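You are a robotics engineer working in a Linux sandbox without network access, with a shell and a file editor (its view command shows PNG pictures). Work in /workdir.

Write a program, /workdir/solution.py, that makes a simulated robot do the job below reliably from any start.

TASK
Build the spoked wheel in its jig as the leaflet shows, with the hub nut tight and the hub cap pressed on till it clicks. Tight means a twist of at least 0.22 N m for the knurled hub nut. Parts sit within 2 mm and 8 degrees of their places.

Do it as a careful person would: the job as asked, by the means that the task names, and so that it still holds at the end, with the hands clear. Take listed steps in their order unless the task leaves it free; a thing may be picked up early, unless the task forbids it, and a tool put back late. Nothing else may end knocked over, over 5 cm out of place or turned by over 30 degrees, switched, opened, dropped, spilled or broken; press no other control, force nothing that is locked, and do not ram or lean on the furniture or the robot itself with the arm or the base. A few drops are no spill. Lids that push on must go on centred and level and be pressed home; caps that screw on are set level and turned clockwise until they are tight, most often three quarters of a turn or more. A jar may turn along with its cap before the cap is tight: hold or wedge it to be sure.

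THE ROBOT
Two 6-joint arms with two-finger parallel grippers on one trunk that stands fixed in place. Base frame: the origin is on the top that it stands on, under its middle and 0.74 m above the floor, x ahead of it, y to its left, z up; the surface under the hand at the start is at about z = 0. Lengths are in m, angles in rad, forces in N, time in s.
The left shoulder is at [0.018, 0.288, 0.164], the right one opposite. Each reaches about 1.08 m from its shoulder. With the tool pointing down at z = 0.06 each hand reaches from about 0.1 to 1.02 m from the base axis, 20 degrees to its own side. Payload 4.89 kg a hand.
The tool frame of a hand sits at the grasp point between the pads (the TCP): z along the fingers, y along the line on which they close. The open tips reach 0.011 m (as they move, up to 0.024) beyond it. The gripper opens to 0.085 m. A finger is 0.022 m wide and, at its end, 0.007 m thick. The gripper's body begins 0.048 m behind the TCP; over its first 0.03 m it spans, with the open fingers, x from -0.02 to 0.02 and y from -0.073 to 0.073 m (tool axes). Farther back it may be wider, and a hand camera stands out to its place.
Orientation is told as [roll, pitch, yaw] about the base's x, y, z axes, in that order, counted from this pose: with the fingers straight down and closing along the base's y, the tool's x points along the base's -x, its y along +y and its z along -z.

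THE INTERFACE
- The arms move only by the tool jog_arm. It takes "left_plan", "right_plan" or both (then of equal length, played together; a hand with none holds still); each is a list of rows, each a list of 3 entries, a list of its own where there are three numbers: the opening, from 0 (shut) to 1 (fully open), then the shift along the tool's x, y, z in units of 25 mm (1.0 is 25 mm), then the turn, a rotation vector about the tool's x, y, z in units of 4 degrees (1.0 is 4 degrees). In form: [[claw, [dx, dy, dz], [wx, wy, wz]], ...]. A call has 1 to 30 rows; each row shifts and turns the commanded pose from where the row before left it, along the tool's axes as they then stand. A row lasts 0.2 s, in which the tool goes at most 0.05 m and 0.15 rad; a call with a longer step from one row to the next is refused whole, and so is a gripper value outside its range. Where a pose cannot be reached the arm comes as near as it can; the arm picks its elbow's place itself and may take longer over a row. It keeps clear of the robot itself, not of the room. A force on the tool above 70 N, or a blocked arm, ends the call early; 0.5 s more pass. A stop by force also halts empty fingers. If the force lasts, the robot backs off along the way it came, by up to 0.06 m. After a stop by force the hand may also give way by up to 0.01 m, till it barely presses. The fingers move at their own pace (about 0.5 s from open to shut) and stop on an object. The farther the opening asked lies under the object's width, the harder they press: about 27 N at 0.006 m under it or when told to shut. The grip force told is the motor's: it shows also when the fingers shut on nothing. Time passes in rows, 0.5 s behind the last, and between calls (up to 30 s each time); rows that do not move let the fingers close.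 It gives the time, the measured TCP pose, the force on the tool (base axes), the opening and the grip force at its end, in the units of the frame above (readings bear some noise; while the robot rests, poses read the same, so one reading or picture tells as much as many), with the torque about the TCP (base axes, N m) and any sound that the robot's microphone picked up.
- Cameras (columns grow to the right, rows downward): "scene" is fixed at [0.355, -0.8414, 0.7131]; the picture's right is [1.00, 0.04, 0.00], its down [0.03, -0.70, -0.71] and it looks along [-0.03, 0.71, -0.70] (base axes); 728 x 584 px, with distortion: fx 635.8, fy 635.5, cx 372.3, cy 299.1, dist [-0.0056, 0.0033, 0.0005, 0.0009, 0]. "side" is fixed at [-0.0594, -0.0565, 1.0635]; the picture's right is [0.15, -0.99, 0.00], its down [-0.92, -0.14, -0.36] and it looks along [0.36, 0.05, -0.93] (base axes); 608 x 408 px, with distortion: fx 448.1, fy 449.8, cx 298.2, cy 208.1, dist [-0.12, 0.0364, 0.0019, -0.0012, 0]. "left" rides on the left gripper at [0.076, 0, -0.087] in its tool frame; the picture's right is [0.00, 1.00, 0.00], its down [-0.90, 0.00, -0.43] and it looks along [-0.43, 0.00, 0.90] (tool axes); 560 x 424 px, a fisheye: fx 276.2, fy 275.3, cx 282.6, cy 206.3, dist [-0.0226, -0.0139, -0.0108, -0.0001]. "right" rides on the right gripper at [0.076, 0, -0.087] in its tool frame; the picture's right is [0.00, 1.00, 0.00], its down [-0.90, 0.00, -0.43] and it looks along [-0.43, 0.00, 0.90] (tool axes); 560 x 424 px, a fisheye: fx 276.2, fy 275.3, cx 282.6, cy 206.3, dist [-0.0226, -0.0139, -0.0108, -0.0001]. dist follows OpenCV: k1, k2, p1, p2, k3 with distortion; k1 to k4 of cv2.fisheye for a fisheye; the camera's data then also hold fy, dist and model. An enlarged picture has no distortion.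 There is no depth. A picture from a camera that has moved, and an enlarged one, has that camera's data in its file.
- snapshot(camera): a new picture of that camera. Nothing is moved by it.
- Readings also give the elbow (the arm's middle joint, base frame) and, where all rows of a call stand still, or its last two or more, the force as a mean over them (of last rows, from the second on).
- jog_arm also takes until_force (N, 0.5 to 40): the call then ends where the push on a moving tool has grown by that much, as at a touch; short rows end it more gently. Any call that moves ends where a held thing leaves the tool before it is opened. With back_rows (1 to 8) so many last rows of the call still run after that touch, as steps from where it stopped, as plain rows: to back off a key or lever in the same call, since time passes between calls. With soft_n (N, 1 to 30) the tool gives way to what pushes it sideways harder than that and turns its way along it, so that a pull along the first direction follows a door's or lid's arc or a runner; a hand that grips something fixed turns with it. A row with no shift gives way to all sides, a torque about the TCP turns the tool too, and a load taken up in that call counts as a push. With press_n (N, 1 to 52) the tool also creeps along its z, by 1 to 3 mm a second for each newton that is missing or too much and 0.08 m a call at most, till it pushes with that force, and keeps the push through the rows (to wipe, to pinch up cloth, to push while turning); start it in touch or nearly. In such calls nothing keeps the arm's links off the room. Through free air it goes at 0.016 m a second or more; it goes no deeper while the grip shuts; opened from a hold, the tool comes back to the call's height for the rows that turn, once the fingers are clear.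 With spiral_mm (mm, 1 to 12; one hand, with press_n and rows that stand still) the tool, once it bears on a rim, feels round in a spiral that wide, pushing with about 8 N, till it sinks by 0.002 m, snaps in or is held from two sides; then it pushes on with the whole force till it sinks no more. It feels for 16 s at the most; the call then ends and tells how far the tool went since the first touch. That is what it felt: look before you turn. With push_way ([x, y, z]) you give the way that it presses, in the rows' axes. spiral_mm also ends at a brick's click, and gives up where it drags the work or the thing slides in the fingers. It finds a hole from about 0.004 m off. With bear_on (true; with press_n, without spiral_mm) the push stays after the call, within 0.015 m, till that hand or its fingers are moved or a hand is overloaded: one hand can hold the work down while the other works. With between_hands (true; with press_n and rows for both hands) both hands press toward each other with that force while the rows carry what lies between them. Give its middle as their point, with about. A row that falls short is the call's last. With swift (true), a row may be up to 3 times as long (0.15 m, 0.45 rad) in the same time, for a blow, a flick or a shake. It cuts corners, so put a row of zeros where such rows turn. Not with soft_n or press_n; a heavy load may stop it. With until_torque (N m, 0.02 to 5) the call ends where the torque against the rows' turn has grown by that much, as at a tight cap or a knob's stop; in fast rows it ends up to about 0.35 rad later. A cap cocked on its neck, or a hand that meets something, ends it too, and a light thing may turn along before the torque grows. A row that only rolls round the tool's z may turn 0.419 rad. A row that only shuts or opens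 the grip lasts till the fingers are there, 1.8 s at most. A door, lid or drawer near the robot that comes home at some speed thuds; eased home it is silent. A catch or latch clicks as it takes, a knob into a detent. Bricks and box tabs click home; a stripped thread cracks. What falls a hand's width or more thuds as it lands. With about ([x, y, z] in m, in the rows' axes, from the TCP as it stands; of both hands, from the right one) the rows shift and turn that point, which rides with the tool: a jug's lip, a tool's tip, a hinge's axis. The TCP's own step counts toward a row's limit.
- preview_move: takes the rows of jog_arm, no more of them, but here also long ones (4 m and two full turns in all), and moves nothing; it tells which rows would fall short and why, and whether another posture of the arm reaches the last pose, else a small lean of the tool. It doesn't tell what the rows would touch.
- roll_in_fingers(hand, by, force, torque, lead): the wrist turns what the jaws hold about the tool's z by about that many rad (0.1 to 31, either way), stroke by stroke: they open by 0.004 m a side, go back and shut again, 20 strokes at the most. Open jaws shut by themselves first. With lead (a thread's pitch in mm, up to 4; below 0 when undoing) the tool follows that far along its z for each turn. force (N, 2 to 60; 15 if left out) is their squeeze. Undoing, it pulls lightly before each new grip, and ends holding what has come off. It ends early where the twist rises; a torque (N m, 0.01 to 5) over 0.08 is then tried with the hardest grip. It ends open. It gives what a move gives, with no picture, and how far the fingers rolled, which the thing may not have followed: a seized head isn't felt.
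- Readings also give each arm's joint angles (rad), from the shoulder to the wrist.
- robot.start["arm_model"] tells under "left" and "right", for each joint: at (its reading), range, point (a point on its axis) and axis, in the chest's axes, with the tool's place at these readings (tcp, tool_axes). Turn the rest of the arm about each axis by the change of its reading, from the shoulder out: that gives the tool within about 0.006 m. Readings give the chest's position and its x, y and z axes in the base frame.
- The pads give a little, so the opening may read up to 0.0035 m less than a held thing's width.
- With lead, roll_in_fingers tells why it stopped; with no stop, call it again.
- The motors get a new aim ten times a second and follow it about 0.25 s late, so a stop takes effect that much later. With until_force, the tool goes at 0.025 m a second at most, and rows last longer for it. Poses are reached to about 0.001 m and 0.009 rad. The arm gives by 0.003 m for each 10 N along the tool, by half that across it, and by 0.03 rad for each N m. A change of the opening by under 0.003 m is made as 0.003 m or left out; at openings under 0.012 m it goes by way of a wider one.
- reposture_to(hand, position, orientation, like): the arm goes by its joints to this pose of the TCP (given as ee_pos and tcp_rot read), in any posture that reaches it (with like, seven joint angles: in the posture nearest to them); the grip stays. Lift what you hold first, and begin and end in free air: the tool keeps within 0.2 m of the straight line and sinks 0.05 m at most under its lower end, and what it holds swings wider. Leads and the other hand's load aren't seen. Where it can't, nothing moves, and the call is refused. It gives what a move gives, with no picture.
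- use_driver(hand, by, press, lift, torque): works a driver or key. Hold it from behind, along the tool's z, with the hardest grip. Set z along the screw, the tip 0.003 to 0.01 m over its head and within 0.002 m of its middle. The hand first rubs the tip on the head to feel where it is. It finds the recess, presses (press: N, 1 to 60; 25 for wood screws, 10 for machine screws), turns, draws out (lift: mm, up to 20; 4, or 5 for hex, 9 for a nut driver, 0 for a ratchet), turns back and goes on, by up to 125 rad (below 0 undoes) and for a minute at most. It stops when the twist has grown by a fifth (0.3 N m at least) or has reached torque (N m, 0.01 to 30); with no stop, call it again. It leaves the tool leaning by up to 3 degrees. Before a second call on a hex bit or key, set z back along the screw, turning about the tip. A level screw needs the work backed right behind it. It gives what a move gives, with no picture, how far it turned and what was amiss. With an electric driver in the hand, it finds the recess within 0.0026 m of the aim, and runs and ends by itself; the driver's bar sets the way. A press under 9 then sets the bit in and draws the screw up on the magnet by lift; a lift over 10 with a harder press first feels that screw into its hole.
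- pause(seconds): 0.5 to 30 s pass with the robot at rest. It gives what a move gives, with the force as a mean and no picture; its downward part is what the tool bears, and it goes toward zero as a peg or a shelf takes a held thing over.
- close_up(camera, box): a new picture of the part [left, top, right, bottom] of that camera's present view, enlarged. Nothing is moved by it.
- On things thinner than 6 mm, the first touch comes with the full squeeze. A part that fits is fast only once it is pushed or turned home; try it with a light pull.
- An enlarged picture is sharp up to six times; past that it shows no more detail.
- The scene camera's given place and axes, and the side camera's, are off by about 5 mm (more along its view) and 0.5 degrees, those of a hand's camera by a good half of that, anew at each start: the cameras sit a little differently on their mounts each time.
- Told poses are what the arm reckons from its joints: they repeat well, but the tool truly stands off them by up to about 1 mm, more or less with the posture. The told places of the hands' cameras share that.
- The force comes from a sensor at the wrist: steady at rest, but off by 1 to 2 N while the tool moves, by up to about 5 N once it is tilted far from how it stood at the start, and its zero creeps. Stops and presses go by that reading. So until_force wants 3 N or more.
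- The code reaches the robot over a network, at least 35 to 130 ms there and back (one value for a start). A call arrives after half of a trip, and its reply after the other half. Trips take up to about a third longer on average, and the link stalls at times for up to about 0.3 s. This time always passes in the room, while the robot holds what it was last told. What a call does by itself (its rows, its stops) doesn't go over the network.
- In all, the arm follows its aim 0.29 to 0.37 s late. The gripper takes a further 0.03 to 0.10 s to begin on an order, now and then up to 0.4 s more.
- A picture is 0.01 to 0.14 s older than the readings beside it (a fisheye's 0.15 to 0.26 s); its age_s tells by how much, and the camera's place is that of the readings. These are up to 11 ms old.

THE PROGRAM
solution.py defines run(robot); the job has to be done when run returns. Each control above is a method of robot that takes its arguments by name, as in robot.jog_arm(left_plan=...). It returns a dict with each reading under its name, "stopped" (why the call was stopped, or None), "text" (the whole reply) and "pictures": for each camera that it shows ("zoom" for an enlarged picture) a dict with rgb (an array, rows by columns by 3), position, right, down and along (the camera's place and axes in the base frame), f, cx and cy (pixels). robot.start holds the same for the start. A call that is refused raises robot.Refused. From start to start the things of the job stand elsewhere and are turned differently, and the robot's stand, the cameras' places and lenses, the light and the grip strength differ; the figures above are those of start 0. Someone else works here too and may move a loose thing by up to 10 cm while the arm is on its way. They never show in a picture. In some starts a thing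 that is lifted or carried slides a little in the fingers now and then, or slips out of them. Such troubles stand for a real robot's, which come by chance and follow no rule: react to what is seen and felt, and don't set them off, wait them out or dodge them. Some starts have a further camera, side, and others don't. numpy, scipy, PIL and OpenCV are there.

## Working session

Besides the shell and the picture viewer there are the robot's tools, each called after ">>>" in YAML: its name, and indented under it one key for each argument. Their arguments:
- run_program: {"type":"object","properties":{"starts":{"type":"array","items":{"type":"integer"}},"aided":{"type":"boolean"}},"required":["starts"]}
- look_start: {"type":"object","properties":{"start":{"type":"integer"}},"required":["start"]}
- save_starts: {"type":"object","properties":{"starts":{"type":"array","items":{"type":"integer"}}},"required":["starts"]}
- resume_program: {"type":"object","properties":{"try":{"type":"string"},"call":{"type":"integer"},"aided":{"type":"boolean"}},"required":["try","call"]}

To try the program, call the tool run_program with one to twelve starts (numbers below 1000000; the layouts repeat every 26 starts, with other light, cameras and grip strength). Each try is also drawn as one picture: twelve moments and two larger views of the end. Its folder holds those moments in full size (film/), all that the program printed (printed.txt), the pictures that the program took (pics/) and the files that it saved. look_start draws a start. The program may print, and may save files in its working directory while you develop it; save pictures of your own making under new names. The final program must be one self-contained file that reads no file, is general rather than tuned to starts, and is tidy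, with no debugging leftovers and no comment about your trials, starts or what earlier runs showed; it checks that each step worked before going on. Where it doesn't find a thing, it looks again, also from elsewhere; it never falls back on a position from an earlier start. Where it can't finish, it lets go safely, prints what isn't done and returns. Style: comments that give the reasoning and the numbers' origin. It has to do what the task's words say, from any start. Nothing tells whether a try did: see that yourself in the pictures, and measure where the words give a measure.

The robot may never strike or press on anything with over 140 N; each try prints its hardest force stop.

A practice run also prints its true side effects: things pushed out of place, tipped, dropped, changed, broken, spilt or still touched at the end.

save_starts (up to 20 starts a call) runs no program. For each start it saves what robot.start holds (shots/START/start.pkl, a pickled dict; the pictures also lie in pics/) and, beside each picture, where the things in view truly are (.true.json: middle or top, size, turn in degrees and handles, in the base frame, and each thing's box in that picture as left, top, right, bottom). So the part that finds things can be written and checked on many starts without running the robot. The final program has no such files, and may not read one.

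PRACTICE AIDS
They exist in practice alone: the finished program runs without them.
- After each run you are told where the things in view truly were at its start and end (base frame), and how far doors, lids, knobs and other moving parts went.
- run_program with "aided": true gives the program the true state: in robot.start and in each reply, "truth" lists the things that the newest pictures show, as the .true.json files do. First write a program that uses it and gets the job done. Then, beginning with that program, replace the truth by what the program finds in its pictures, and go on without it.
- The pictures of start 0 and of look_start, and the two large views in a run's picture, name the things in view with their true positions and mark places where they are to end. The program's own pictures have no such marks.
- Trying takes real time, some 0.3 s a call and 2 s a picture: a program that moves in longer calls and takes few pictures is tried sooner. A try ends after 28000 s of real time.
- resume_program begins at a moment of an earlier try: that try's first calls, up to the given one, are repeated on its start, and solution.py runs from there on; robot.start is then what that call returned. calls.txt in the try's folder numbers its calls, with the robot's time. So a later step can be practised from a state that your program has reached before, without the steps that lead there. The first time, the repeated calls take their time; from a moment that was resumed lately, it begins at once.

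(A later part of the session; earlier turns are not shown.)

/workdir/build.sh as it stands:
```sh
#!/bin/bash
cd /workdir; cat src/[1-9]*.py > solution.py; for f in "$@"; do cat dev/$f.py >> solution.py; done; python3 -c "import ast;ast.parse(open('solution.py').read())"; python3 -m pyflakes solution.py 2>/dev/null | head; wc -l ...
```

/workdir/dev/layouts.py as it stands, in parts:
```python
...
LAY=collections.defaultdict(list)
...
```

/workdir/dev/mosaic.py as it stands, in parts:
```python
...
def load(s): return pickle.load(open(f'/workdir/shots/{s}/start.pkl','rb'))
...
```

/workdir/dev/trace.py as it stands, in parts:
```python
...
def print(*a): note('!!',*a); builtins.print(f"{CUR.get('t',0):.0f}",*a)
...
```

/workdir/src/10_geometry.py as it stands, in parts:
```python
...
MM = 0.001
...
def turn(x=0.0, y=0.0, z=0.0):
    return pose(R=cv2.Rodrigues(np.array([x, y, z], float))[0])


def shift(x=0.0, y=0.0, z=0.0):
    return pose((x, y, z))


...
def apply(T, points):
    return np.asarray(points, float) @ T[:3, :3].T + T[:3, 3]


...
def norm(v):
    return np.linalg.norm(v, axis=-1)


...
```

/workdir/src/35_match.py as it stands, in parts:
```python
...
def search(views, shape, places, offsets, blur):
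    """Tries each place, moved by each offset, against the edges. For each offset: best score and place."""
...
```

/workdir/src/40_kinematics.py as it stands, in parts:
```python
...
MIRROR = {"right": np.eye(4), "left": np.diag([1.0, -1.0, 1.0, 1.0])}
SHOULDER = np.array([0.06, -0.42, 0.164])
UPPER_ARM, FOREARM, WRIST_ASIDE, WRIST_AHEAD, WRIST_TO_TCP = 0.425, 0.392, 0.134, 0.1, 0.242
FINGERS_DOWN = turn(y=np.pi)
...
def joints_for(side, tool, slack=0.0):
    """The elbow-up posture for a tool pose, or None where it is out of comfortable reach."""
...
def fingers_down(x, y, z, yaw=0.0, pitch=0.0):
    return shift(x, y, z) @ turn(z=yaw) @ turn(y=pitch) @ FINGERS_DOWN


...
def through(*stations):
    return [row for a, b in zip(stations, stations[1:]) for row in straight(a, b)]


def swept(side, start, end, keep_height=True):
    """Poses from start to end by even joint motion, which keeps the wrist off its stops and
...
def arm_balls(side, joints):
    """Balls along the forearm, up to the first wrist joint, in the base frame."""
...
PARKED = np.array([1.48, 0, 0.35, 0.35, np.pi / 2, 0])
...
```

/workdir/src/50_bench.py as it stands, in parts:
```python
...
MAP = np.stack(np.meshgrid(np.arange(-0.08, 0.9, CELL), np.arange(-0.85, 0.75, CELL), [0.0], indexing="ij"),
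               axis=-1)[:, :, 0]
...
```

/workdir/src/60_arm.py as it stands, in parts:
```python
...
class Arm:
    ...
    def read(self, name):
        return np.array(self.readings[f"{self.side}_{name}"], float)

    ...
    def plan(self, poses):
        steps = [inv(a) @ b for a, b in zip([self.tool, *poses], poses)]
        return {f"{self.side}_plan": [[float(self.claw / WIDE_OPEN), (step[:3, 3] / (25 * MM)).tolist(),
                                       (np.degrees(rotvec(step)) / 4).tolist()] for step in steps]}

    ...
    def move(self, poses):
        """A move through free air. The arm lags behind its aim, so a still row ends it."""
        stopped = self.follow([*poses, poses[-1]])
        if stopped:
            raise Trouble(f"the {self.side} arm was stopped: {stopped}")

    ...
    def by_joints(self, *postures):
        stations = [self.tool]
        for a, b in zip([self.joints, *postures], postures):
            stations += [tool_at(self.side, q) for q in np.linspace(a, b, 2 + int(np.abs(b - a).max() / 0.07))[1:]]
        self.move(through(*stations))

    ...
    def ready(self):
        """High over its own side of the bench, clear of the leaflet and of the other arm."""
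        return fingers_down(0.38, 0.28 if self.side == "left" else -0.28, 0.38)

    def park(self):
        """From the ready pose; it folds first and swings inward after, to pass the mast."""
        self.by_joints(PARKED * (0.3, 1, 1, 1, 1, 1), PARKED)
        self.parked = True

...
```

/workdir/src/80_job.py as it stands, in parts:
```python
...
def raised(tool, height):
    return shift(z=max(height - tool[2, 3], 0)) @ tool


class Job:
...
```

```bash
cd /workdir && cat dev/common.py dev/trace.py dev/ed.py dev/show.py dev/t4.py; sed -n 1,30p dev/layouts.py | cut -c1-300; ls runs | tail -20; ls dev
```

```text
import glob,pickle,sys,time
for f in sorted(glob.glob('/workdir/src/[1-9]*.py')): exec(compile(open(f).read(),f,'exec'))
np.set_printoptions(precision=3,suppress=True,linewidth=220)
def log(n): return pickle.load(open(sorted(glob.glob(f'/workdir/runs/{n}/log.pkl')+glob.glob(f'/workdir/runs/{n}_*/log.pkl'))[0],'rb'))
def white_of(rgb):
    x=np.concatenate([rgb[315:345,60:130],rgb[315:345,435:505]]).reshape(-1,3); return np.median(x/np.maximum(x.mean(1,keepdims=True),1),0)
def oldview(e,m=np.zeros(6),white=(1,1,1)):
    p=e['pic']; R=Rotation.from_matrix(np.c_[p['right'],p['down'],p['along']]).as_matrix(); T=pose(e['tool'][:3,3],R@CAMERA_MOUNT[:3,:3].T)
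    v=View(p,T@CAMERA_MOUNT,nudge(m),white,[(gripper_shape(e['op']),T)]); v.tool=T; return v
def draw(v,items=(),others=(),hand=False,text=''):
    im=np.zeros((560,560,3),np.uint8); im[:v.rgb.shape[0],:v.rgb.shape[1]]=v.rgb[:,:,::-1]
    if hand:
        uv=np.stack(np.meshgrid(np.arange(4,556,6),np.arange(4,556,6)),-1).reshape(-1,2); P=apply(v.camera,np.c_[(uv-v.centre)/v.focal,np.ones(len(uv))]*.3)
        for u in v.project(P)[~v.sees(P,grow=0)]: cv2.circle(im,tuple(u.round().astype(int).tolist()),1,(0,200,255),-1)
    for sh,P,*c in items:
        for p in v.outline(sh,P,others)[1]: cv2.circle(im,tuple(np.round(p*16).astype(int).tolist()),10,c[0] if c else (255,0,255),-1,cv2.LINE_AA,4)
    cv2.putText(im,text,(4,20),0,.7,(0,255,255),2); return im
def sheet(I,cols=3,size=560):
    I=[cv2.resize(i,(size,size*i.shape[0]//i.shape[1]),interpolation=cv2.INTER_AREA) for i in I]
    while len(I)%cols: I.append(np.zeros_like(I[0]))
    cv2.imwrite('/workdir/view/s.jpg',np.vstack([np.hstack(I[i:i+cols]) for i in range(0,len(I),cols)]),[1,90])
SH={k.name:k.shape for k in KINDS}; SH.update(RIM=RIM,PIN=PIN); KD={k.name:k for k in KINDS}
def newview(e):
    p={**e['pic'],'rgb':cv2.imdecode(e['pic']['rgb'],1)}; v=oldview({**e,'pic':p},white=e['white']); v.camera=e.get('camera',v.told@e['mount']); return v


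# ---- DEV ONLY
import pickle,traceback,time,functools,builtins
np.set_printoptions(precision=1,suppress=True,linewidth=200)
LOG=[]; TR=[]; _run=run; STACK=[]; CUR={}
def note(*a): TR.append(f"{CUR.get('t',0):6.1f} "+' '.join(map(str,a)))
def print(*a): note('!!',*a); builtins.print(f"{CUR.get('t',0):.0f}",*a)
def nm(shape): return next((k.name for k in KINDS if k.shape is shape),None) or next(n for n in('RIM','PIN','RIM_PINS') if globals()[n] is shape)
def fmt(T): return f"{T[:3,3]*1e3} yaw {np.degrees(yaw_of(T)):.1f} tilt {np.degrees(tilt_of(T)):.1f}"
def traced(cls,name,after=None,quiet=False):
    if not hasattr(cls,name): return
    f=getattr(cls,name)
    def g(self,*a,**k):
        STACK.append(name)
        if not quiet: note(name,*[getattr(x,'name',None) or (x.kind.name+' '+fmt(x.place) if isinstance(x,Part) else x if isinstance(x,(str,float)) else '') for x in a])
        try:
            r=f(self,*a,**k)
            if after: after(self,r,*a)
            return r
        finally: STACK.pop()
    setattr(cls,name,g)
_view=Arm.view
def view(self,p):
    v=_view(self,p); v.entry=dict(tag=STACK[-1] if STACK else '',t=CUR.get('t'),hand=self.side,pic={**p,'rgb':cv2.imencode('.png',np.ascontiguousarray(p['rgb']))[1]},tool=self.tool,op=float(self.read('opening')),white=self.white,mount=self.mount_error,fits=[],hold=self.hold if self.part else None,truth=CUR.get('truth'),
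      parts=[(q.kind.name,q.place.copy(),q.built) for q in CUR['job'].bench.parts] if CUR['job'].bench else []); v.idx=len(LOG); LOG.append(v.entry); return v
Arm.view=view
_fit=fit
def fit(views,shape,place,spread,reach=2*MM,others=(),*a,**k):
    r=_fit(views,shape,place,spread,reach,others,*a,**k)
    if 'find_missing' not in STACK and 'hunt' not in STACK:
        s=support(views,shape,r,others); kind=next((k for k in KINDS if k.shape is shape),None)
        for v in views: v.entry['fits'].append((nm(shape),r,s,place)); v.entry['camera']=v.camera
        note(f"    #{views[-1].idx} {STACK[-1]} {nm(shape)} {fmt(r)} sup {s:.2f}",'')
    return r
for n in('do_step','survey','look_round','set_down','tighten_nut','press_cap','steady_rim','hunt'): traced(Job,n)
for n in('look_at','look_at_wheel','check_seat'): traced(Job,n,quiet=True)
traced(Job,'take',lambda s,g,*a: note('  took',g.side,fmt(g.tool@FINGERS_DOWN),g.set_down,f'cost {g.cost:.1f} op',s.arm.read('opening'),s.arm.read('gripper_force')))
traced(Job,'calibrate',lambda s,r: note('  mount',s.arm.mount_error[:3,3]*1e3,rotvec(s.arm.mount_error)*1e3))
traced(Job,'set_in',lambda s,r,step: note('  seated',fmt(s.arm.part.place),f'short {s.arm.part.place[2,3]*1e3-step.height:.1f}'),quiet=True)
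traced(Bench,'find_missing',lambda s,r,*a: note('  parts',' '.join(f'{p.kind.name}{(p.middle*1e3).round().astype(int)}' for p in s.parts if not p.built)))
traced(Arm,'touch',lambda s,r,T,*a: note('    touch',bool(r),(s.tool-T)[:3,3]*1e3,'F',s.read('contact_force')),quiet=True)
_lih=Job.look_in_hand
def lih(self,*a,**k):
    STACK.append('in_hand'); h=self.arm.hold; m=self.arm.part.kind.shape.middle
    try: r=_lih(self,*a,**k)
    finally: STACK.pop()
    note('  inhand',(apply(self.arm.hold,m)-apply(h,m))*1e3,np.degrees(rotvec(self.arm.hold@inv(h)))); return r
Job.look_in_hand=lih
_init=Job.__init__
def init(self,robot): CUR['job']=self; self.bench=None; _init(self,robot)
Job.__init__=init
class Spy:
    def __init__(s,r): s.r=r; s.start=r.start; s.Refused=r.Refused
    def __getattr__(s,n):
        def g(**k):
            r=getattr(s.r,n)(**k); CUR['t']=r.get('t',CUR.get('t',0)); CUR['n']=CUR.get('n',0)+1
            if r.get('truth'): CUR['truth']=r['truth']
            if r.get('heard') or (r.get('stopped') and 'as much as was asked' not in r['stopped']) or n=='roll_in_fingers' or 'press_n' in k or 'until_torque' in k:
                h=k.get('hand') or ('left' if 'left_plan' in k else 'right')
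                note('    *',n,CUR['n'],{a:b for a,b in k.items() if 'plan' not in a and a!='push_way'},'|',r.get('stopped'),'|',r.get('heard'),r.get('fingers rolled',''),np.array(r[h+'_ee_pos'])*1e3,r[h+'_contact_force'],r[h+'_wrist_torque'],r[h+'_opening'])
            if n=='preview_move' and 'fall short' in r['text']: note('    preview',r['text'][r['text'].index('fall short'):][:150].replace('\n',' '))
            return r
        return g
def run(robot):
    try: _run(Spy(robot))
    except Exception: print(traceback.format_exc())
    finally:
        b=CUR['job'].bench
        print('END left',len(CUR['job'].to_do),'cpu',round(time.process_time()))
        open('trace.txt','w').write('\n'.join(TR)+'\n'); pickle.dump(LOG,open('log.pkl','wb'))
        if b: pickle.dump({k:v for k,v in b.__dict__.items() if isinstance(v,np.ndarray)},open('bench.pkl','wb'))
def sub(f,a,b,n=1):
    f='/workdir/'+f; s=open(f).read(); assert s.count(a)>=1,(f,a); assert n!=1 or s.count(a)==1,('many',f,a); open(f,'w').write(s.replace(a,b))
def cut(f,a,b,new):
    f='/workdir/'+f; s=open(f).read(); i=s.index(a); j=s.index(b,i+1) if b else len(s); open(f,'w').write(s[:i]+new+s[j:])
exec(open('/workdir/dev/common.py').read())
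import re
# show.py cols size RUN:idx,idx RUN:tag ...
I=[]
for a in sys.argv[3:]:
    r,w=a.split(':'); L=log(r)
    for i,e in enumerate(L):
        name=e['tag']+'.'+(e['fits'][-1][0] if e['fits'] else '')
        if str(i) in w.split(',') or re.fullmatch(w,name):
            v=newview(e); F=e['fits'][:2] if e['tag']=='in_hand' else e['fits'][:1]
            I.append(draw(v,[(SH[f[0]],f[1],c) for f,c in zip(F,[(255,0,255),(0,255,0)])],text=f"{r[-3:].strip('rt')} #{i} {e['tag']} "+' '.join(f'{f[2]:.2f}' for f in F)))
sheet(I,int(sys.argv[1]),int(sys.argv[2]))
exec(open('dev/common.py').read())
exec(open('dev/layouts.py').read().split("if __name__")[0])
cv2.setNumThreads(1)
for r in sys.argv[1:]:
    n=int(r.split('start')[1])%26; L=log(r)
    if r.startswith('019'): V=[oldview(e,white=white_of(e['pic']['rgb'])) for e in L if e['tag']=='wide']
    else:
        m=next(e['mount'] for e in L if e['hand']=='right' and e['tag'] not in('survey','calibrate')); V=[newview({**e,'mount':m}) for e in L[:5]]
    t=time.time(); B=Bench(V); B.find_missing(V,B.rim[:3,3],.65); out=[]
    for p in B.parts:
        x=min([x for x in LAY[n] if x['name'].endswith(p.kind.name)],key=lambda x:norm(p.middle-x['centre']))
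        if norm(p.middle-x['centre'])>.011 or abs(tilt_of(p.place)-np.radians(x['tilt']))>.2 or (p.kind is SPOKE and abs(wrap(yaw_of(p.place)-np.radians(x['yaw'])))>.2): out.append((p.kind.name,p.middle,round(tilt_of(p.place),1)))
    print(r,len(B.parts),out,round(time.time()-t))
import json,glob,collections
import numpy as np
LAY=collections.defaultdict(list)
for f in glob.glob('/workdir/shots/*/pics/*.true.json'):
    n=int(f.split('/')[3])%26
    for t in json.load(open(f))['things']:
        if not any(o['name']==t['name'] and np.linalg.norm(np.subtract(o['centre'],t['centre']))<.015 for o in LAY[n]): LAY[n].append(t)
if __name__=='__main__':
    print({t['name'] for n in LAY for t in LAY[n]})
    for n in sorted(LAY):
        print(n,' '.join(f"{t['name'].split()[-1]}({t['centre'][0]*1e3:.0f},{t['centre'][1]*1e3:.0f}{','+str(int(t['yaw'])) if 'leaf' in t['name'] else ''})" for t in sorted(LAY[n],key=lambda t:t['name']) if 'spoke' not in t['name']),sum('steel spoke' in t['name'] for t in LAY[n]))
019_start14
019_start17
019_start21
019_start23
019_start24
019_start4
019_start8
020_start6
021_start0
021_start1
021_start10
021_start11
021_start13
021_start14
021_start17
021_start21
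021_start23
021_start24
021_start4
021_start8
arm0.py
col.py
common.py
ed.py
layouts.py
lsshots.py
m2.py
m3.py
m4.py
m_jig.py
m_parts.py
measure.py
mosaic.py
nuttest.py
old
p1.py
p2.py
p3.py
p4.py
p5.py
p6.py
sheet.py
show.py
sv.py
t1.py
t2.py
t3.py
t4.py
t5.py
trace.py
tri.py
x0.py
```

View /workdir/start0/pics/000_scene.png

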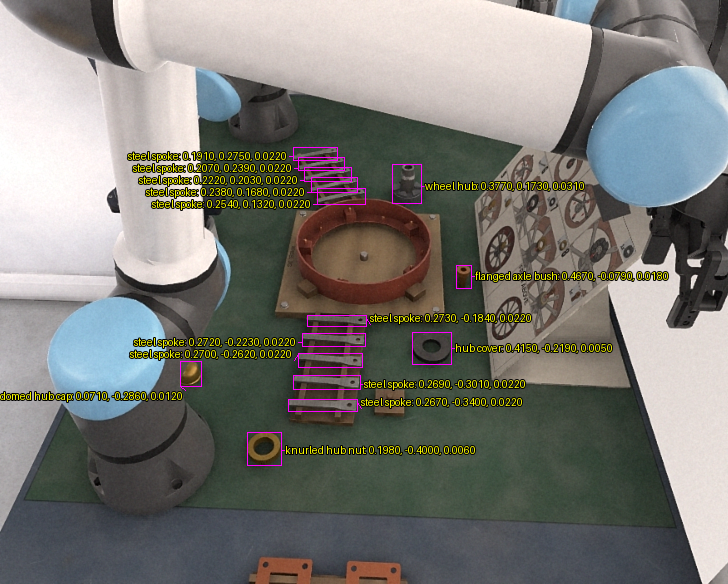

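```bash
cd /workdir && grep -n -B6 -A3 "blocked" runs/021_start13/trace.txt | cut -c1-260 | head -60; ls runs/021_start13 runs/021_start13/film | head -40; grep -c preview runs/021_start13/trace.txt
```

```text
127- 359.9     #49 calibrate RIM [306.6 -32.7  -1.9] yaw -0.1 tilt 0.0 sup 0.84 
128- 362.3     #50 calibrate RIM [307.  -32.9  -1.5] yaw -0.1 tilt 0.0 sup 0.73 
129- 369.3     #51 calibrate RIM [305.  -36.7  -1.6] yaw -0.1 tilt 0.0 sup 0.75 
130- 371.6     #52 calibrate RIM [304.1 -36.5  -1.7] yaw -0.1 tilt 0.0 sup 0.84 
131- 371.6     #52 calibrate RIM [305.4 -34.6  -0. ] yaw -0.0 tilt 0.0 sup 0.76 
132- 371.6   mount [ 1.   2.5 -0.7] [-0.6 -1.3 -0.4]
133: 376.2     * jog_arm 247 {} | stopped in row 14 (left hand): the arm was blocked (forearm on something outside); the commanded pose is now the measured one | None  [146.8  81.5 177.3] [-0.5, -0.2, 0.2] [0.02, -0.05, 0.0] 0.0255
134: 376.2 !! upper spoke 1: the left arm was stopped: stopped in row 14 (left hand): the arm was blocked (forearm on something outside); the commanded pose is now the measured one
135- 376.2 do_step upper spoke 1
136- 376.2 take spoke [123.7 125.9  20. ] yaw -23.1 tilt 0.0 upper spoke 1
137: 378.3     * jog_arm 250 {} | stopped in row 3 (left hand): the arm was blocked (forearm on something outside); the commanded pose is now the measured one | None  [138.2  78.6 170.3] [0.0, -0.2, -0.2] [0.04, 0.0, 0.02] 0.0255
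138: 378.3 !! upper spoke 1: the left arm was stopped: stopped in row 3 (left hand): the arm was blocked (forearm on something outside); the commanded pose is now the measured one
139- 378.3 do_step upper spoke 1
140- 378.3 take spoke [123.7 125.9  20. ] yaw -23.1 tilt 0.0 upper spoke 1
141: 380.5     * jog_arm 253 {} | stopped in row 3 (left hand): the arm was blocked (forearm on something outside); the commanded pose is now the measured one | None  [130.5  78.  164.1] [-0.2, 0.4, 0.1] [-0.06, -0.02, 0.0] 0.0255
142: 380.5 !! upper spoke 1: the left arm was stopped: stopped in row 3 (left hand): the arm was blocked (forearm on something outside); the commanded pose is now the measured one
143- 380.5 !! Not done: upper spoke 1, upper spoke 2, upper spoke 3, upper spoke 4, upper spoke 5, cover, nut, bush, cap
144- 384.9 !! END left 9 cpu 65
runs/021_start13:
bench.pkl
calls.txt
film
film.png
log.pkl
pics
printed.txt
solution.py
trace.txt

runs/021_start13/film:
00_0s.png
01_24s.png
02_43s.png
03_88s.png
04_112s.png
05_133s.png
06_171s.png
07_206s.png
08_243s.png
09_287s.png
10_343s.png
11_385s.png
0
```

```bash
cd /workdir && grep -n "blocked" runs/021_start14/trace.txt | cut -c1-400 | head; tail -5 runs/021_start14/calls.txt | cut -c1-300; python3 dev/layouts.py
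```

```text
86: 279.9     * jog_arm 167 {} | stopped in row 6 (left hand): the arm was blocked (forearm on something outside); the commanded pose is now the measured one | None  [175.1  33.9 179.8] [-0.3, -0.1, 0.2] [-0.01, -0.02, 0.01] 0.0257
87: 279.9 !! lower spoke 5: the left arm was stopped: stopped in row 6 (left hand): the arm was blocked (forearm on something outside); the commanded pose is now the measured one
90: 281.4     * jog_arm 170 {} | stopped in row 3 (left hand): the arm was blocked (forearm on something outside); the commanded pose is now the measured one | None  [167.4  45.9 171.6] [-0.6, -0.1, 0.1] [0.0, -0.07, 0.02] 0.0257
91: 281.4 !! lower spoke 5: the left arm was stopped: stopped in row 3 (left hand): the arm was blocked (forearm on something outside); the commanded pose is now the measured one
94: 282.8     * jog_arm 173 {} | stopped in row 2 (left hand): the arm was blocked (forearm on something outside); the commanded pose is now the measured one | None  [166.   47.7 169.1] [-0.1, 0.4, 0.3] [-0.08, -0.01, 0.02] 0.0257
95: 282.8 !! lower spoke 5: the left arm was stopped: stopped in row 2 (left hand): the arm was blocked (forearm on something outside); the commanded pose is now the measured one
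171 281.8 s preview_move
172 281.9 s preview_move
173 282.8 s jog_arm
174 282.9 s preview_move
175 286.2 s jog_arm
{'knurled hub nut', 'slotted hub ring', 'hub cover', 'peg board', 'leaflet', 'wheel hub', 'domed hub cap', 'flanged axle bush', 'steel spoke'}
0 cap(71,-286) bush(467,-79) cover(415,-219) nut(198,-400) ring(611,219) hub(377,173) 10
1 cap(378,-406) bush(301,-481) cover(370,-206) nut(499,-336) ring(402,253) hub(70,201) 10
2 cap(162,-256) bush(414,-374) cover(321,-470) nut(87,-189) ring(432,276) hub(389,129) 10
3 cap(344,-242) bush(407,-354) cover(548,-385) nut(561,-275) ring(289,215) hub(409,386) 10
4 cap(442,-417) bush(412,-311) cover(388,-221) nut(52,-295) leaflet(587,-103,-85) ring(489,173) hub(584,314) 10
5 cap(387,-395) bush(46,-154) cover(361,-245) nut(445,-322) ring(366,214) hub(329,382) 10
6 cap(489,-208) bush(464,-270) cover(366,-218) nut(408,-426) ring(303,384) hub(437,330) 10
7 cap(463,-437) bush(377,-302) cover(396,-520) nut(413,-240) ring(366,314) hub(358,211) 10
8 cap(362,-261) bush(184,-427) cover(572,-261) nut(155,-231) ring(374,278) hub(117,290) 10
9 cap(491,-377) bush(200,-502) cover(356,-253) nut(377,-446) ring(364,140) hub(376,262) 10
10 cap(370,-458) bush(504,-395) cover(76,-276) nut(354,-281) ring(364,141) hub(311,359) 10
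11 cap(293,-489) bush(141,-245) cover(551,-388) nut(376,-468) ring(463,276) hub(187,401) 10
12 cap(426,-411) bush(419,-358) cover(101,-202) nut(484,-389) ring(371,338) hub(380,221) 10
13 cap(426,-349) bush(450,-8) cover(316,-471) nut(406,-249) ring(193,428) hub(356,279) 10
14 cap(340,-284) bush(404,-367) cover(-10,-202) nut(214,-486) ring(369,120) hub(301,236) 10
15 cap(348,-213) bush(218,-474) cover(498,-319) nut(305,-454) ring(347,165) hub(390,417) 10
16 cap(457,-268) bush(584,-268) cover(359,-233) nut(322,-391) ring(368,196) hub(329,398) 10
17 cap(526,-272) bush(434,-185) cover(191,-481) nut(453,-337) ring(444,173) hub(395,336) 10
18 cap(564,-385) bush(314,-276) cover(356,-200) nut(435,-313) ring(392,154) hub(293,419) 10
19 cap(124,-197) bush(488,-276) cover(381,-212) nut(454,-332) ring(315,151) hub(539,353) 10
20 cap(457,-410) bush(536,-246) cover(430,-270) nut(280,-414) ring(175,304) hub(426,155) 10
21 cap(478,-391) bush(319,-252) cover(596,-203) nut(540,-357) ring(278,244) hub(321,379) 10
22 cap(155,-164) bush(363,-206) cover(459,-441) nut(434,-266) ring(335,373) hub(361,231) 10
23 cap(293,-432) bush(369,-197) cover(415,-201) nut(382,-391) ring(508,244) hub(328,371) 10
24 cap(485,-377) bush(96,-267) cover(588,-406) nut(365,-529) leaflet(579,-90,-88) board(356,-370) ring(406,167) hub(447,277) 10
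25 cap(606,-343) bush(358,-443) cover(449,-238) nut(458,-421) ring(346,250) hub(553,238) 10
```

```bash
cd /workdir && python3 -c "
import cv2,numpy as np,glob
a=cv2.imread('runs/021_start13/film.png'); print(a.shape)
h=a.shape[0]
cv2.imwrite('view/s.jpg',cv2.resize(a,None,fx=1300/a.shape[1],fy=1300/a.shape[1],interpolation=cv2.INTER_AREA),[1,88])
"; sed -n 118,128p runs/021_start13/trace.txt | cut -c1-200
```

```text
(1000, 1280, 3)
 318.5   inhand [ 0.   0.4 -0.3] [ 0.  -0.1 -0.2]
 318.5     #46 look_at_wheel RIM [306.2 -35.3   0. ] yaw -0.1 tilt 0.0 sup 0.87 
 318.5     #47 look_at_wheel hub [305.8 -34.8  14.5] yaw 72.1 tilt 0.0 sup 0.88 
 325.0     touch True [0.6 0.1 3.9] F [-0.1  0.7 -1. ]
 325.0   seated [306.5 -34.7  31.9] yaw -36.1 tilt 0.2 short 0.9
 329.2     #48 check_seat ring [306.5 -34.6  31. ] yaw -36.2 tilt 0.0 sup 0.83 
 329.2 do_step upper spoke 1
 329.2 take spoke [123.7 125.9  20. ] yaw -23.1 tilt 0.0 upper spoke 1
 353.5 calibrate
 359.9     #49 calibrate RIM [306.6 -32.7  -1.9] yaw -0.1 tilt 0.0 sup 0.84 
 362.3     #50 calibrate RIM [307.  -32.9  -1.5] yaw -0.1 tilt 0.0 sup 0.73 
```

View /workdir/view/s.jpg

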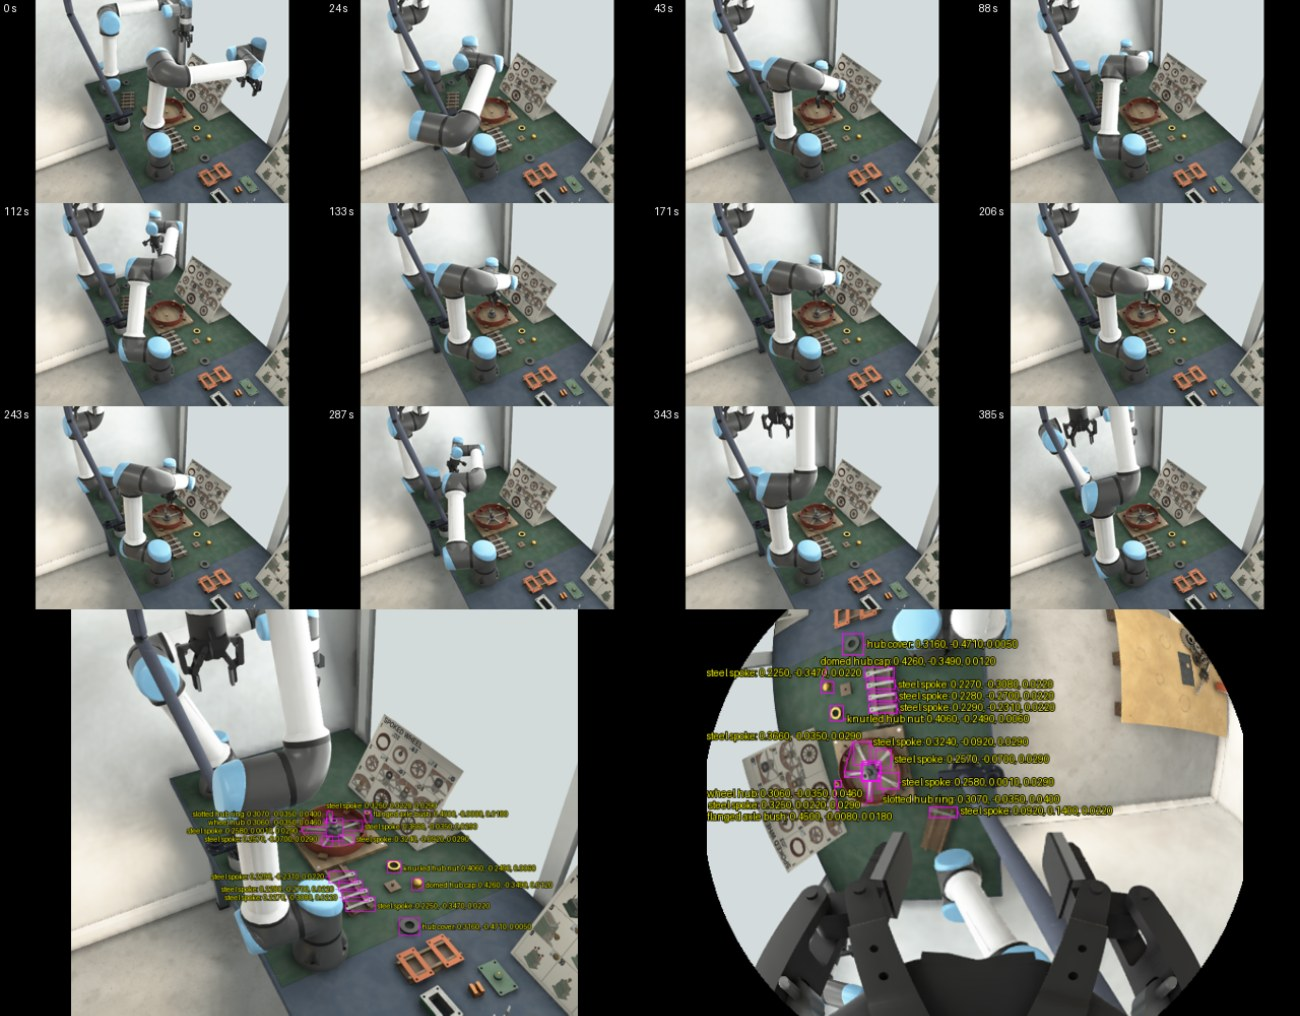

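```bash
cd /workdir && cat > dev/t6.py <<'E'
exec(open('dev/common.py').read())
def elbow(side,q):
    return apply(MIRROR[side]@shift(*SHOULDER)@turn(z=q[0]),[[UPPER_ARM*np.sin(q[1]),y,UPPER_ARM*np.cos(q[1])] for y in (0,.138)])
for p in [(146.8,81.5,177.3),(138.2,78.6,170.3),(130.5,78,164.1),(175.1,33.9,179.8),(167.4,45.9,171.6),(166,47.7,169.1)]:
    q=joints_for('left',fingers_down(*np.array(p)*MM,-0.5),.1); print(p,np.degrees(q[:3]),elbow('left',q).ravel(), arm_balls('left',q)[2])
for r in sorted(glob.glob('runs/021_*/bench.pkl')):
    b=pickle.load(open(r,'rb')); m=b['bare']&(MAP[...,0]>.2)&(MAP[...,0]<.6)
    prof=m.sum(0)/80; ys=MAP[0,:,1]; m2=b['bare']&(MAP[...,1]>.2)&(MAP[...,1]<.45); p2=m2.sum(1)/50
    print(r,ys[prof>.5].max().round(3), MAP[:,0,0][p2>.5].max().round(3), b['rim'][:2,3])
E
python3 dev/t6.py; tail -30 runs/021_start14/trace.txt | cut -c1-200
```

```text
(146.8, 81.5, 177.3) [ 53.07  -19.41  131.205] [-0.025  0.533  0.565 -0.135  0.45   0.565] [0.194 0.242 0.419 0.06 ]
(138.2, 78.6, 170.3) [ 54.604 -18.786 131.928] [-0.019  0.532  0.566 -0.132  0.452  0.566] [0.19  0.238 0.412 0.06 ]
(130.5, 78, 164.1) [ 55.786 -18.522 132.753] [-0.016  0.532  0.567 -0.13   0.454  0.567] [0.185 0.236 0.406 0.06 ]
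(175.1, 33.9, 179.8) [ 53.974 -10.563 124.652] [ 0.014  0.483  0.582 -0.097  0.402  0.582] [0.225 0.194 0.422 0.06 ]
(167.4, 45.9, 171.6) [ 53.844 -12.197 127.219] [ 0.007  0.492  0.579 -0.104  0.411  0.579] [0.217 0.206 0.414 0.06 ]
(166, 47.7, 169.1) [ 53.854 -12.362 127.747] [ 0.006  0.493  0.579 -0.105  0.412  0.579] [0.215 0.207 0.411 0.06 ]
runs/021_start0/bench.pkl 0.565 0.695 [ 0.306 -0.035]
runs/021_start1/bench.pkl 0.575 0.7 [ 0.307 -0.036]
runs/021_start10/bench.pkl 0.515 0.695 [ 0.306 -0.085]
runs/021_start11/bench.pkl 0.57 0.695 [ 0.307 -0.035]
runs/021_start13/bench.pkl 0.57 0.69 [ 0.305 -0.035]
runs/021_start14/bench.pkl 0.515 0.645 [ 0.256 -0.085]
runs/021_start17/bench.pkl 0.575 0.705 [ 0.306 -0.035]
runs/021_start21/bench.pkl 0.57 0.66 [ 0.306 -0.035]
runs/021_start23/bench.pkl 0.575 0.7 [ 0.307 -0.034]
runs/021_start24/bench.pkl 0.52 0.695 [ 0.305 -0.085]
runs/021_start4/bench.pkl 0.56 0.695 [ 0.305 -0.035]
runs/021_start8/bench.pkl 0.575 0.7 [ 0.306 -0.035]
 216.9   took right [135.4 135.8  40.3] yaw 177.9 tilt 0.0 None cost 0.7 op 0.0099 26.5
 225.9     #30 in_hand spoke [255.6 -85.2 124.6] yaw -143.9 tilt 0.1 sup 0.82 
 225.9     #30 in_hand spoke [255.1 -85.4 126.2] yaw -144.0 tilt 0.6 sup 0.82 
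 225.9   inhand [-0.3  0.4 -0. ] [ 0.  -0.   0.1]
 225.9     #31 look_at_wheel RIM [256.  -85.2   0. ] yaw -0.2 tilt 0.0 sup 0.87 
 225.9     #32 look_at_wheel hub [256.  -85.1  14.5] yaw -0.3 tilt 0.0 sup 0.86 
 230.8     touch True [0.3 0.5 3.4] F [ 0.2 -0.1  0.2]
 230.8   seated [ 178.1 -140.6   26.9] yaw -144.5 tilt 0.2 short 0.4
 235.8     #33 check_seat spoke [ 177.7 -140.9   26.5] yaw -144.7 tilt 0.0 sup 0.95 
 235.8 do_step lower spoke 5
 235.8 take spoke [168.1  94.   20. ] yaw -3.3 tilt 0.0 lower spoke 5
 258.0 calibrate
 264.5     #34 calibrate RIM [256.2 -85.7   0.6] yaw -0.2 tilt 0.0 sup 0.80 
 267.0     #35 calibrate RIM [256.5 -84.1   0.4] yaw -0.2 tilt 0.0 sup 0.74 
 274.2     #36 calibrate RIM [255.8 -85.9   0.2] yaw -0.2 tilt 0.0 sup 0.74 
 276.5     #37 calibrate RIM [256.4 -85.    0.2] yaw -0.2 tilt 0.0 sup 0.84 
 276.5     #37 calibrate RIM [256.3 -85.3  -0. ] yaw -0.0 tilt 0.0 sup 0.80 
 276.5   mount [1.2 1.5 0.8] [ 6.  -3.8 -1.5]
 279.9     * jog_arm 167 {} | stopped in row 6 (left hand): the arm was blocked (forearm on something outside); the commanded pose is now the measured one | None  [175.1  33.9 179.8] [-0.3, -0.1, 0.2]
 279.9 !! lower spoke 5: the left arm was stopped: stopped in row 6 (left hand): the arm was blocked (forearm on something outside); the commanded pose is now the measured one
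 279.9 do_step lower spoke 5
 279.9 take spoke [168.1  94.   20. ] yaw -3.3 tilt 0.0 lower spoke 5
 281.4     * jog_arm 170 {} | stopped in row 3 (left hand): the arm was blocked (forearm on something outside); the commanded pose is now the measured one | None  [167.4  45.9 171.6] [-0.6, -0.1, 0.1]
 281.4 !! lower spoke 5: the left arm was stopped: stopped in row 3 (left hand): the arm was blocked (forearm on something outside); the commanded pose is now the measured one
 281.4 do_step lower spoke 5
 281.4 take spoke [168.1  94.   20. ] yaw -3.3 tilt 0.0 lower spoke 5
 282.8     * jog_arm 173 {} | stopped in row 2 (left hand): the arm was blocked (forearm on something outside); the commanded pose is now the measured one | None  [166.   47.7 169.1] [-0.1, 0.4, 0.3] 
 282.8 !! lower spoke 5: the left arm was stopped: stopped in row 2 (left hand): the arm was blocked (forearm on something outside); the commanded pose is now the measured one
 282.8 !! Not done: lower spoke 5, ring, upper spoke 1, upper spoke 2, upper spoke 3, upper spoke 4, upper spoke 5, cover, nut, bush, cap
 286.2 !! END left 11 cpu 48
```

```bash
cd /workdir && grep preview runs/021_start11/trace.txt | cut -c1-220 | sed -n '1,6p;100,103p'; grep -c preview runs/021_start*/trace.txt; grep -A4 "take hub" runs/021_start8/trace.txt | cut -c1-200; cat > dev/t7.py <<'E'
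exec(open('dev/common.py').read())
exec(open('dev/layouts.py').read().split("if __name__")[0])
for n in sorted(LAY):
    out=[]
    for t in LAY[n]:
        c=np.array(t['centre'])
        d=[norm(c[:2]-b) for b in ((.06,.42),(.06,-.42),(0,0))]
        if min(d)<.2: out.append(f"{t['name'].split()[-1]}({c[0]*1e3:.0f},{c[1]*1e3:.0f},{t['yaw']:.0f}|{'LRM'[int(np.argmin(d))]}{min(d)*1e3:.0f})")
    print(n,*out)
E
python3 dev/t7.py
```

```text
  54.2     preview fall short: row 21 (row 21: the arm would meet the other arm; short by 0.032 m and 0.0 rad; no clear posture reaches the last pose from here; it does 
 133.1     preview fall short: row 10, 11 (row 10: the arm would meet the other arm; short by 0.004 m and 0.0 rad; no clear posture reaches the last pose from here; it d
 133.1     preview fall short: row 17, 18 (row 17: the arm would meet the other arm; short by 0.004 m and 0.0 rad; no clear posture reaches the last pose from here; it d
 133.1     preview fall short: row 20 (row 20: the arm would meet the other arm; short by 0.006 m and 0.0 rad; no clear posture reaches the last pose from here; it does 
 133.1     preview fall short: row 12 (row 12: the arm would meet the other arm; short by 0.017 m and 0.0 rad; no clear posture reaches the last pose from here; it does 
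 133.1     preview fall short: row 17 (row 17: the arm would meet the other arm; short by 0.017 m and 0.0 rad; no clear posture reaches the last pose from here; it does 
 133.1     preview fall short: row 28 (row 28: the arm would meet the other arm; short by 0.008 m and 0.0 rad; no clear posture reaches the last pose from here; it does 
 133.1     preview fall short: row 16 (row 16: the arm would meet the other arm; short by 0.007 m and 0.0 rad; no clear posture reaches the last pose from here; it does 
 133.1     preview fall short: row 17 (row 17: the arm would meet the other arm; short by 0.007 m and 0.0 rad; no clear posture reaches the last pose from here; it does 
 133.1     preview fall short: row 29 (row 29: the arm would meet the other arm; short by 0.008 m and 0.0 rad; no clear posture reaches the last pose from here; it does 
runs/021_start0/trace.txt:112
runs/021_start1/trace.txt:0
runs/021_start10/trace.txt:0
runs/021_start11/trace.txt:248
runs/021_start13/trace.txt:0
runs/021_start14/trace.txt:0
runs/021_start17/trace.txt:9
runs/021_start21/trace.txt:736
runs/021_start23/trace.txt:0
runs/021_start24/trace.txt:0
runs/021_start4/trace.txt:11
runs/021_start8/trace.txt:15
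  53.0 take hub [116.2 290.2   0. ] yaw 6.1 tilt 0.0 hub
  86.7     #9 look_at hub [116.4 290.5   0. ] yaw 4.5 tilt 0.0 sup 0.93 
  92.2     touch False [-0.2 -0.1 -0.2] F [-0.4 -0.2  0.5]
  95.4   took right [116.4 290.5  55.8] yaw 150.0 tilt 0.0 None cost 0.4 op 0.0259 19.6
  99.4     #10 in_hand hub [315.5  -2.2  88.7] yaw -72.5 tilt 0.0 sup 0.86 
0 spoke(191,275,22|L195) nut(198,-400,85|R139) cap(71,-286,-167|R134)
1 spoke(224,324,3|L190) spoke(203,-311,7|R180) spoke(209,-350,8|R165) spoke(215,-389,9|R158)
2 cap(162,-256,154|R193)
3 spoke(166,300,9|L160) spoke(173,261,9|L195) spoke(218,-324,-16|R185) spoke(208,-362,-14|R159)
4 nut(52,-295,79|R125)
5 spoke(220,308,-18|L195) spoke(206,-297,-1|R191) spoke(206,-336,0|R168) spoke(206,-375,1|R153) bush(46,-154,114|M161)
6 spoke(185,295,-25|L177) spoke(169,260,-25|L194) spoke(121,153,-24|M195) spoke(193,-288,5|R187) spoke(197,-326,6|R166) spoke(202,-365,8|R152)
7
8 hub(117,290,59|L142) bush(184,-427,124|R124)
9 spoke(182,274,23|L190) spoke(240,-333,14|R200) spoke(250,-370,15|R196) bush(200,-502,141|R162)
10 cover(76,-276,176|R145)
11 hub(187,401,-13|L128) spoke(127,291,30|L145) spoke(147,257,30|L185) spoke(253,-370,-6|R199) spoke(249,-409,-4|R189) bush(141,-245,-139|R193)
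12
13 ring(193,428,0|L133) spoke(153,284,-24|L165) spoke(138,248,-24|L189) spoke(92,140,-23|M168) spoke(225,-347,-1|R180)
14 spoke(142,253,-4|L186) spoke(136,136,-2|M192) spoke(133,97,-3|M165) spoke(214,-298,-2|R196) spoke(213,-337,-3|R174) spoke(212,-376,-2|R158) spoke(210,-415,-1|R150) nut(214,-486,-17|R168)
15 spoke(179,329,10|L150) spoke(187,291,10|L181) spoke(202,-296,14|R189) spoke(212,-334,15|R175) spoke(223,-371,17|R170) bush(218,-474,-54|R167)
16 spoke(222,-331,10|R185) spoke(229,-369,12|R177)
17 cover(191,-481,27|R145) spoke(201,328,6|L168) spoke(206,289,6|L196) spoke(200,-278,-20|R199) spoke(187,-315,-19|R165) spoke(175,-352,-18|R134)
18 spoke(213,309,4|L189) spoke(199,-278,20|R199) spoke(213,-314,21|R186) spoke(227,-350,23|R181)
19 spoke(210,313,-5|L184)
20 ring(175,304,29|L163)
21 spoke(98,289,23|L136) spoke(114,254,23|L175) spoke(210,-290,-13|R198) spoke(202,-328,-12|R169) spoke(195,-366,-10|R145)
22 spoke(241,-337,-1|R199) spoke(240,-376,1|R185)
23 spoke(173,-268,23|R189) spoke(189,-304,24|R173) spoke(205,-339,25|R166)
24 spoke(256,-383,5|R199) spoke(259,-422,6|R199) bush(96,-267,-37|R157)
25 spoke(210,331,-13|L174) spoke(202,293,-13|L191) spoke(212,-328,-10|R178) spoke(206,-367,-8|R155)
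```

```bash
cd /workdir && cat > dev/x1.py <<'E'


def run(robot):
    import re
    job = Job(robot)
    for arm in job.arms.values():
        arm.move(through(arm.tool, raised(arm.tool, arm.ready[2, 3]), arm.ready))
    L,R=job.arms['left'],job.arms['right']
    L.park()
    R.claw=0.026
    R.by_joints(joints_for('right',fingers_down(.3,.1,.3)))
    def test(T):
        q=joints_for('right',T,.1)
        if q is None: return ' na'
        P=swept('right',R.tool,shift(.06,-.08,.15)@T)
        if P is None: return ' nw'
        P=P[::-1][::3][::-1]+[T]
        try: t=robot.preview_move(**R.plan(P))['text']
        except robot.Refused as e: return ' rf'
        if 'fall short' not in t: return '  .'
        m=re.search(r'short by ([\d.]+)',t)
        return f"{float(m.group(1))*1e3:2.0f}"+('o' if 'other arm' in t else 'x')
    for base in (1.48,1.75):
        if base!=1.48: L.by_joints(PARKED*(base/1.48,1,1,1,1,1))
        for (x,y,yaw) in ((98,289,23),(127,291,30)):
            S=shift(x*MM,y*MM,.022)@turn(z=np.radians(yaw))
            for flip in (0,np.pi):
                for side in ((0,.15,.3) if base==1.48 else (0,)):
                    print(base,(x,y),'flip',round(flip),'side',side)
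                    for g in (-30,0,25):
                        print('   g%4d'%g,*[test(S@shift(g*MM)@turn(x=side)@turn(y=l)@turn(z=flip)@FINGERS_DOWN@shift(z=-.019)) for l in (-.8,-.45,-.25,0,.25,.45,.65,.8,1.0)])
E
./build.sh x1
```

```text
1651 solution.py
```

>>> run_program:
  starts: [21]

```text
start 21: the program ran to its end; ended at 40 s after 418 calls; force stops 0; side effects: none; picture: runs/022_start21/film.png
truly, at the start (base frame, m): wheel hub middle [0.321, 0.379, 0.031], turned 86.0 degrees; slotted hub ring middle [0.278, 0.244, 0.008], turned -155.0 degrees; hub cover middle [0.596, -0.203, 0.005], turned 49.0 degrees; steel spoke middle [0.098, 0.289, 0.022], turned 23.0 degrees; steel spoke middle [0.114, 0.254, 0.022], turned 23.0 degrees; steel spoke middle [0.13, 0.218, 0.022], turned 25.0 degrees; steel spoke middle [0.146, 0.183, 0.022], turned 26.0 degrees; steel spoke middle [0.162, 0.147, 0.022], turned 24.0 degrees; steel spoke middle [0.225, -0.213, 0.022], turned -10.0 degrees; steel spoke middle [0.217, -0.251, 0.022], turned -12.0 degrees; steel spoke middle [0.21, -0.29, 0.022], turned -13.0 degrees; steel spoke middle [0.202, -0.328, 0.022], turned -12.0 degrees; steel spoke middle [0.195, -0.366, 0.022], turned -10.0 degrees; flanged axle bush middle [0.319, -0.252, 0.018], turned 40.0 degrees; knurled hub nut middle [0.54, -0.357, 0.006], turned -102.0 degrees; domed hub cap middle [0.478, -0.391, 0.012], turned 85.0 degrees
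truly, at the end (base frame, m): wheel hub middle [0.321, 0.379, 0.031], turned 86.0 degrees; slotted hub ring middle [0.278, 0.244, 0.008], turned -155.0 degrees; hub cover middle [0.596, -0.203, 0.005], turned 49.0 degrees; steel spoke middle [0.098, 0.289, 0.022], turned 23.0 degrees; steel spoke middle [0.114, 0.254, 0.022], turned 23.0 degrees; steel spoke middle [0.13, 0.218, 0.022], turned 25.0 degrees; steel spoke middle [0.146, 0.183, 0.022], turned 26.0 degrees; steel spoke middle [0.162, 0.147, 0.022], turned 24.0 degrees; steel spoke middle [0.225, -0.213, 0.022], turned -10.0 degrees; steel spoke middle [0.217, -0.251, 0.022], turned -12.0 degrees; steel spoke middle [0.21, -0.29, 0.022], turned -13.0 degrees; steel spoke middle [0.202, -0.328, 0.022], turned -12.0 degrees; steel spoke middle [0.195, -0.366, 0.022], turned -10.0 degrees; flanged axle bush middle [0.319, -0.252, 0.018], turned 40.0 degrees; knurled hub nut middle [0.54, -0.357, 0.006], turned -102.0 degrees; domed hub cap middle [0.478, -0.391, 0.012], turned 85.0 degrees
x
1.48 (98, 289) flip 0 side 0.15
   g -30 44x 130x   .   .   .  4x 14x 20x 28x
   g   0 26x   .   .   .  8x 13x 14x 15x 15x
   g  25 10x  4x  6x  7x  7x  7x  6x   .   .
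1.48 (98, 289) flip 0 side 0.3
   g -30 42x 130x   .   .   .   .   . 10x 20x
   g   0 23x   .   .   .   .   .  4x  4x  6x
   g  25  8x   .   .   .   .   .   .   .   .
1.48 (98, 289) flip 3 side 0
   g -30 12x   .   .   .  4x 15x 24x 30x 37x
   g   0 24x  7x  7x 14o 18x 23x 24x 24x 24x
   g  25  7x 15x 15x 15x 15x 15x 15x 14x  7x
1.48 (98, 289) flip 3 side 0.15
   g -30 14x 128x   .   .   .  4x 14x 20x  nw
   g   0 26x   .   .   .  8x 13x 14x 15x  nw
   g  25 10x  4x  6x  7x  6x  7x  6x   .  nw
1.48 (98, 289) flip 3 side 0.3
   g -30 11x 128x   .   .   .   .   . 10x  nw
   g   0 24x   .   .   .   .   .  4x  nw  nw
   g  25  9x   .   .   .   .   .   .  nw  nw
1.48 (127, 291) flip 0 side 0
   g -30 24x   .   .   .  7x 13x 17x 20x 21x
   g   0  8x   .  6x  7x  8x  8x  8x  8x   .
   g  25  8x  8x  8x  8x  6x   .   .   .   .
1.48 (127, 291) flip 0 side 0.15
   g -30 15x   .   .   .   .   .  7x 10x 11x
   g   0 180x   .   .   .   .   .   .   .   .
   g  25   .   .   .   .   .   .   .   .   .
1.48 (127, 291) flip 0 side 0.3
   g -30  5x   .   .   .   .   .   .   .   .
   g   0 161x   .   .   .   .   .   .   .   .
   g  25 115x   .   .   .   .   .   .   .   .
1.48 (127, 291) flip 3 side 0
   g -30 25x   .   .   .  7x 13x 17x 20x 21x
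   g   0  7x   .  6x  8x  8x  8x  8x  8x   .
   g  25  8x  8x  8x  7x  6x   .   .   .   .
1.48 (127, 291) flip 3 side 0.15
   g -30 16x   .   .   .   .   .  7x 10x  nw
   g   0 181x   .   .   .   .   .   .  nw  nw
   g  25   .   .   .   .   .   .   .  nw  nw
1.48 (127, 291) flip 3 side 0.3
   g -30  5x   .   .   .   .   .  nw  nw  na
   g   0 161x   .   .   .   .   .  nw  nw  na
   g  25 115x   .   .   .   .   .  nw  nw  na
1.75 (98, 289) flip 0 side 0
   g -30 45x   .   .  4x  6x 15x 24x 30x 37x
   g   0 25x  7x  7x 14x 20x 23x 24x 25x 24x
   g  25  7x 15x 15x 15x 17x 17x 15x 14x  7x
1.75 (98, 289) flip 3 side 0
   g -30 12x   .   .  4x  6x 15x 24x 30x 37x
   g   0 24x  7x  7x 14x 20x 23x 24x 25x 24x
   g  25  7x 15x 15x 17x 17x 17x 15x 14x  7x
1.75 (127, 291) flip 0 side 0
   g -30 24x   .   .   .  7x 13x 17x 20x 21x
   g   0  8x   .  6x  8x 10x  8x 10x  8x   .
   g  25  8x 10x 10x  8x  6x   .   .   .   .
1.75 (127, 291) flip 3 side 0
   g -30 25x   .   .   .  7x 13x 18x 20x 21x
   g   0  7x   .  6x  8x 10x 10x 10x  8x   .
   g  25  8x 10x 10x  8x  6x   .   .   .   .
```

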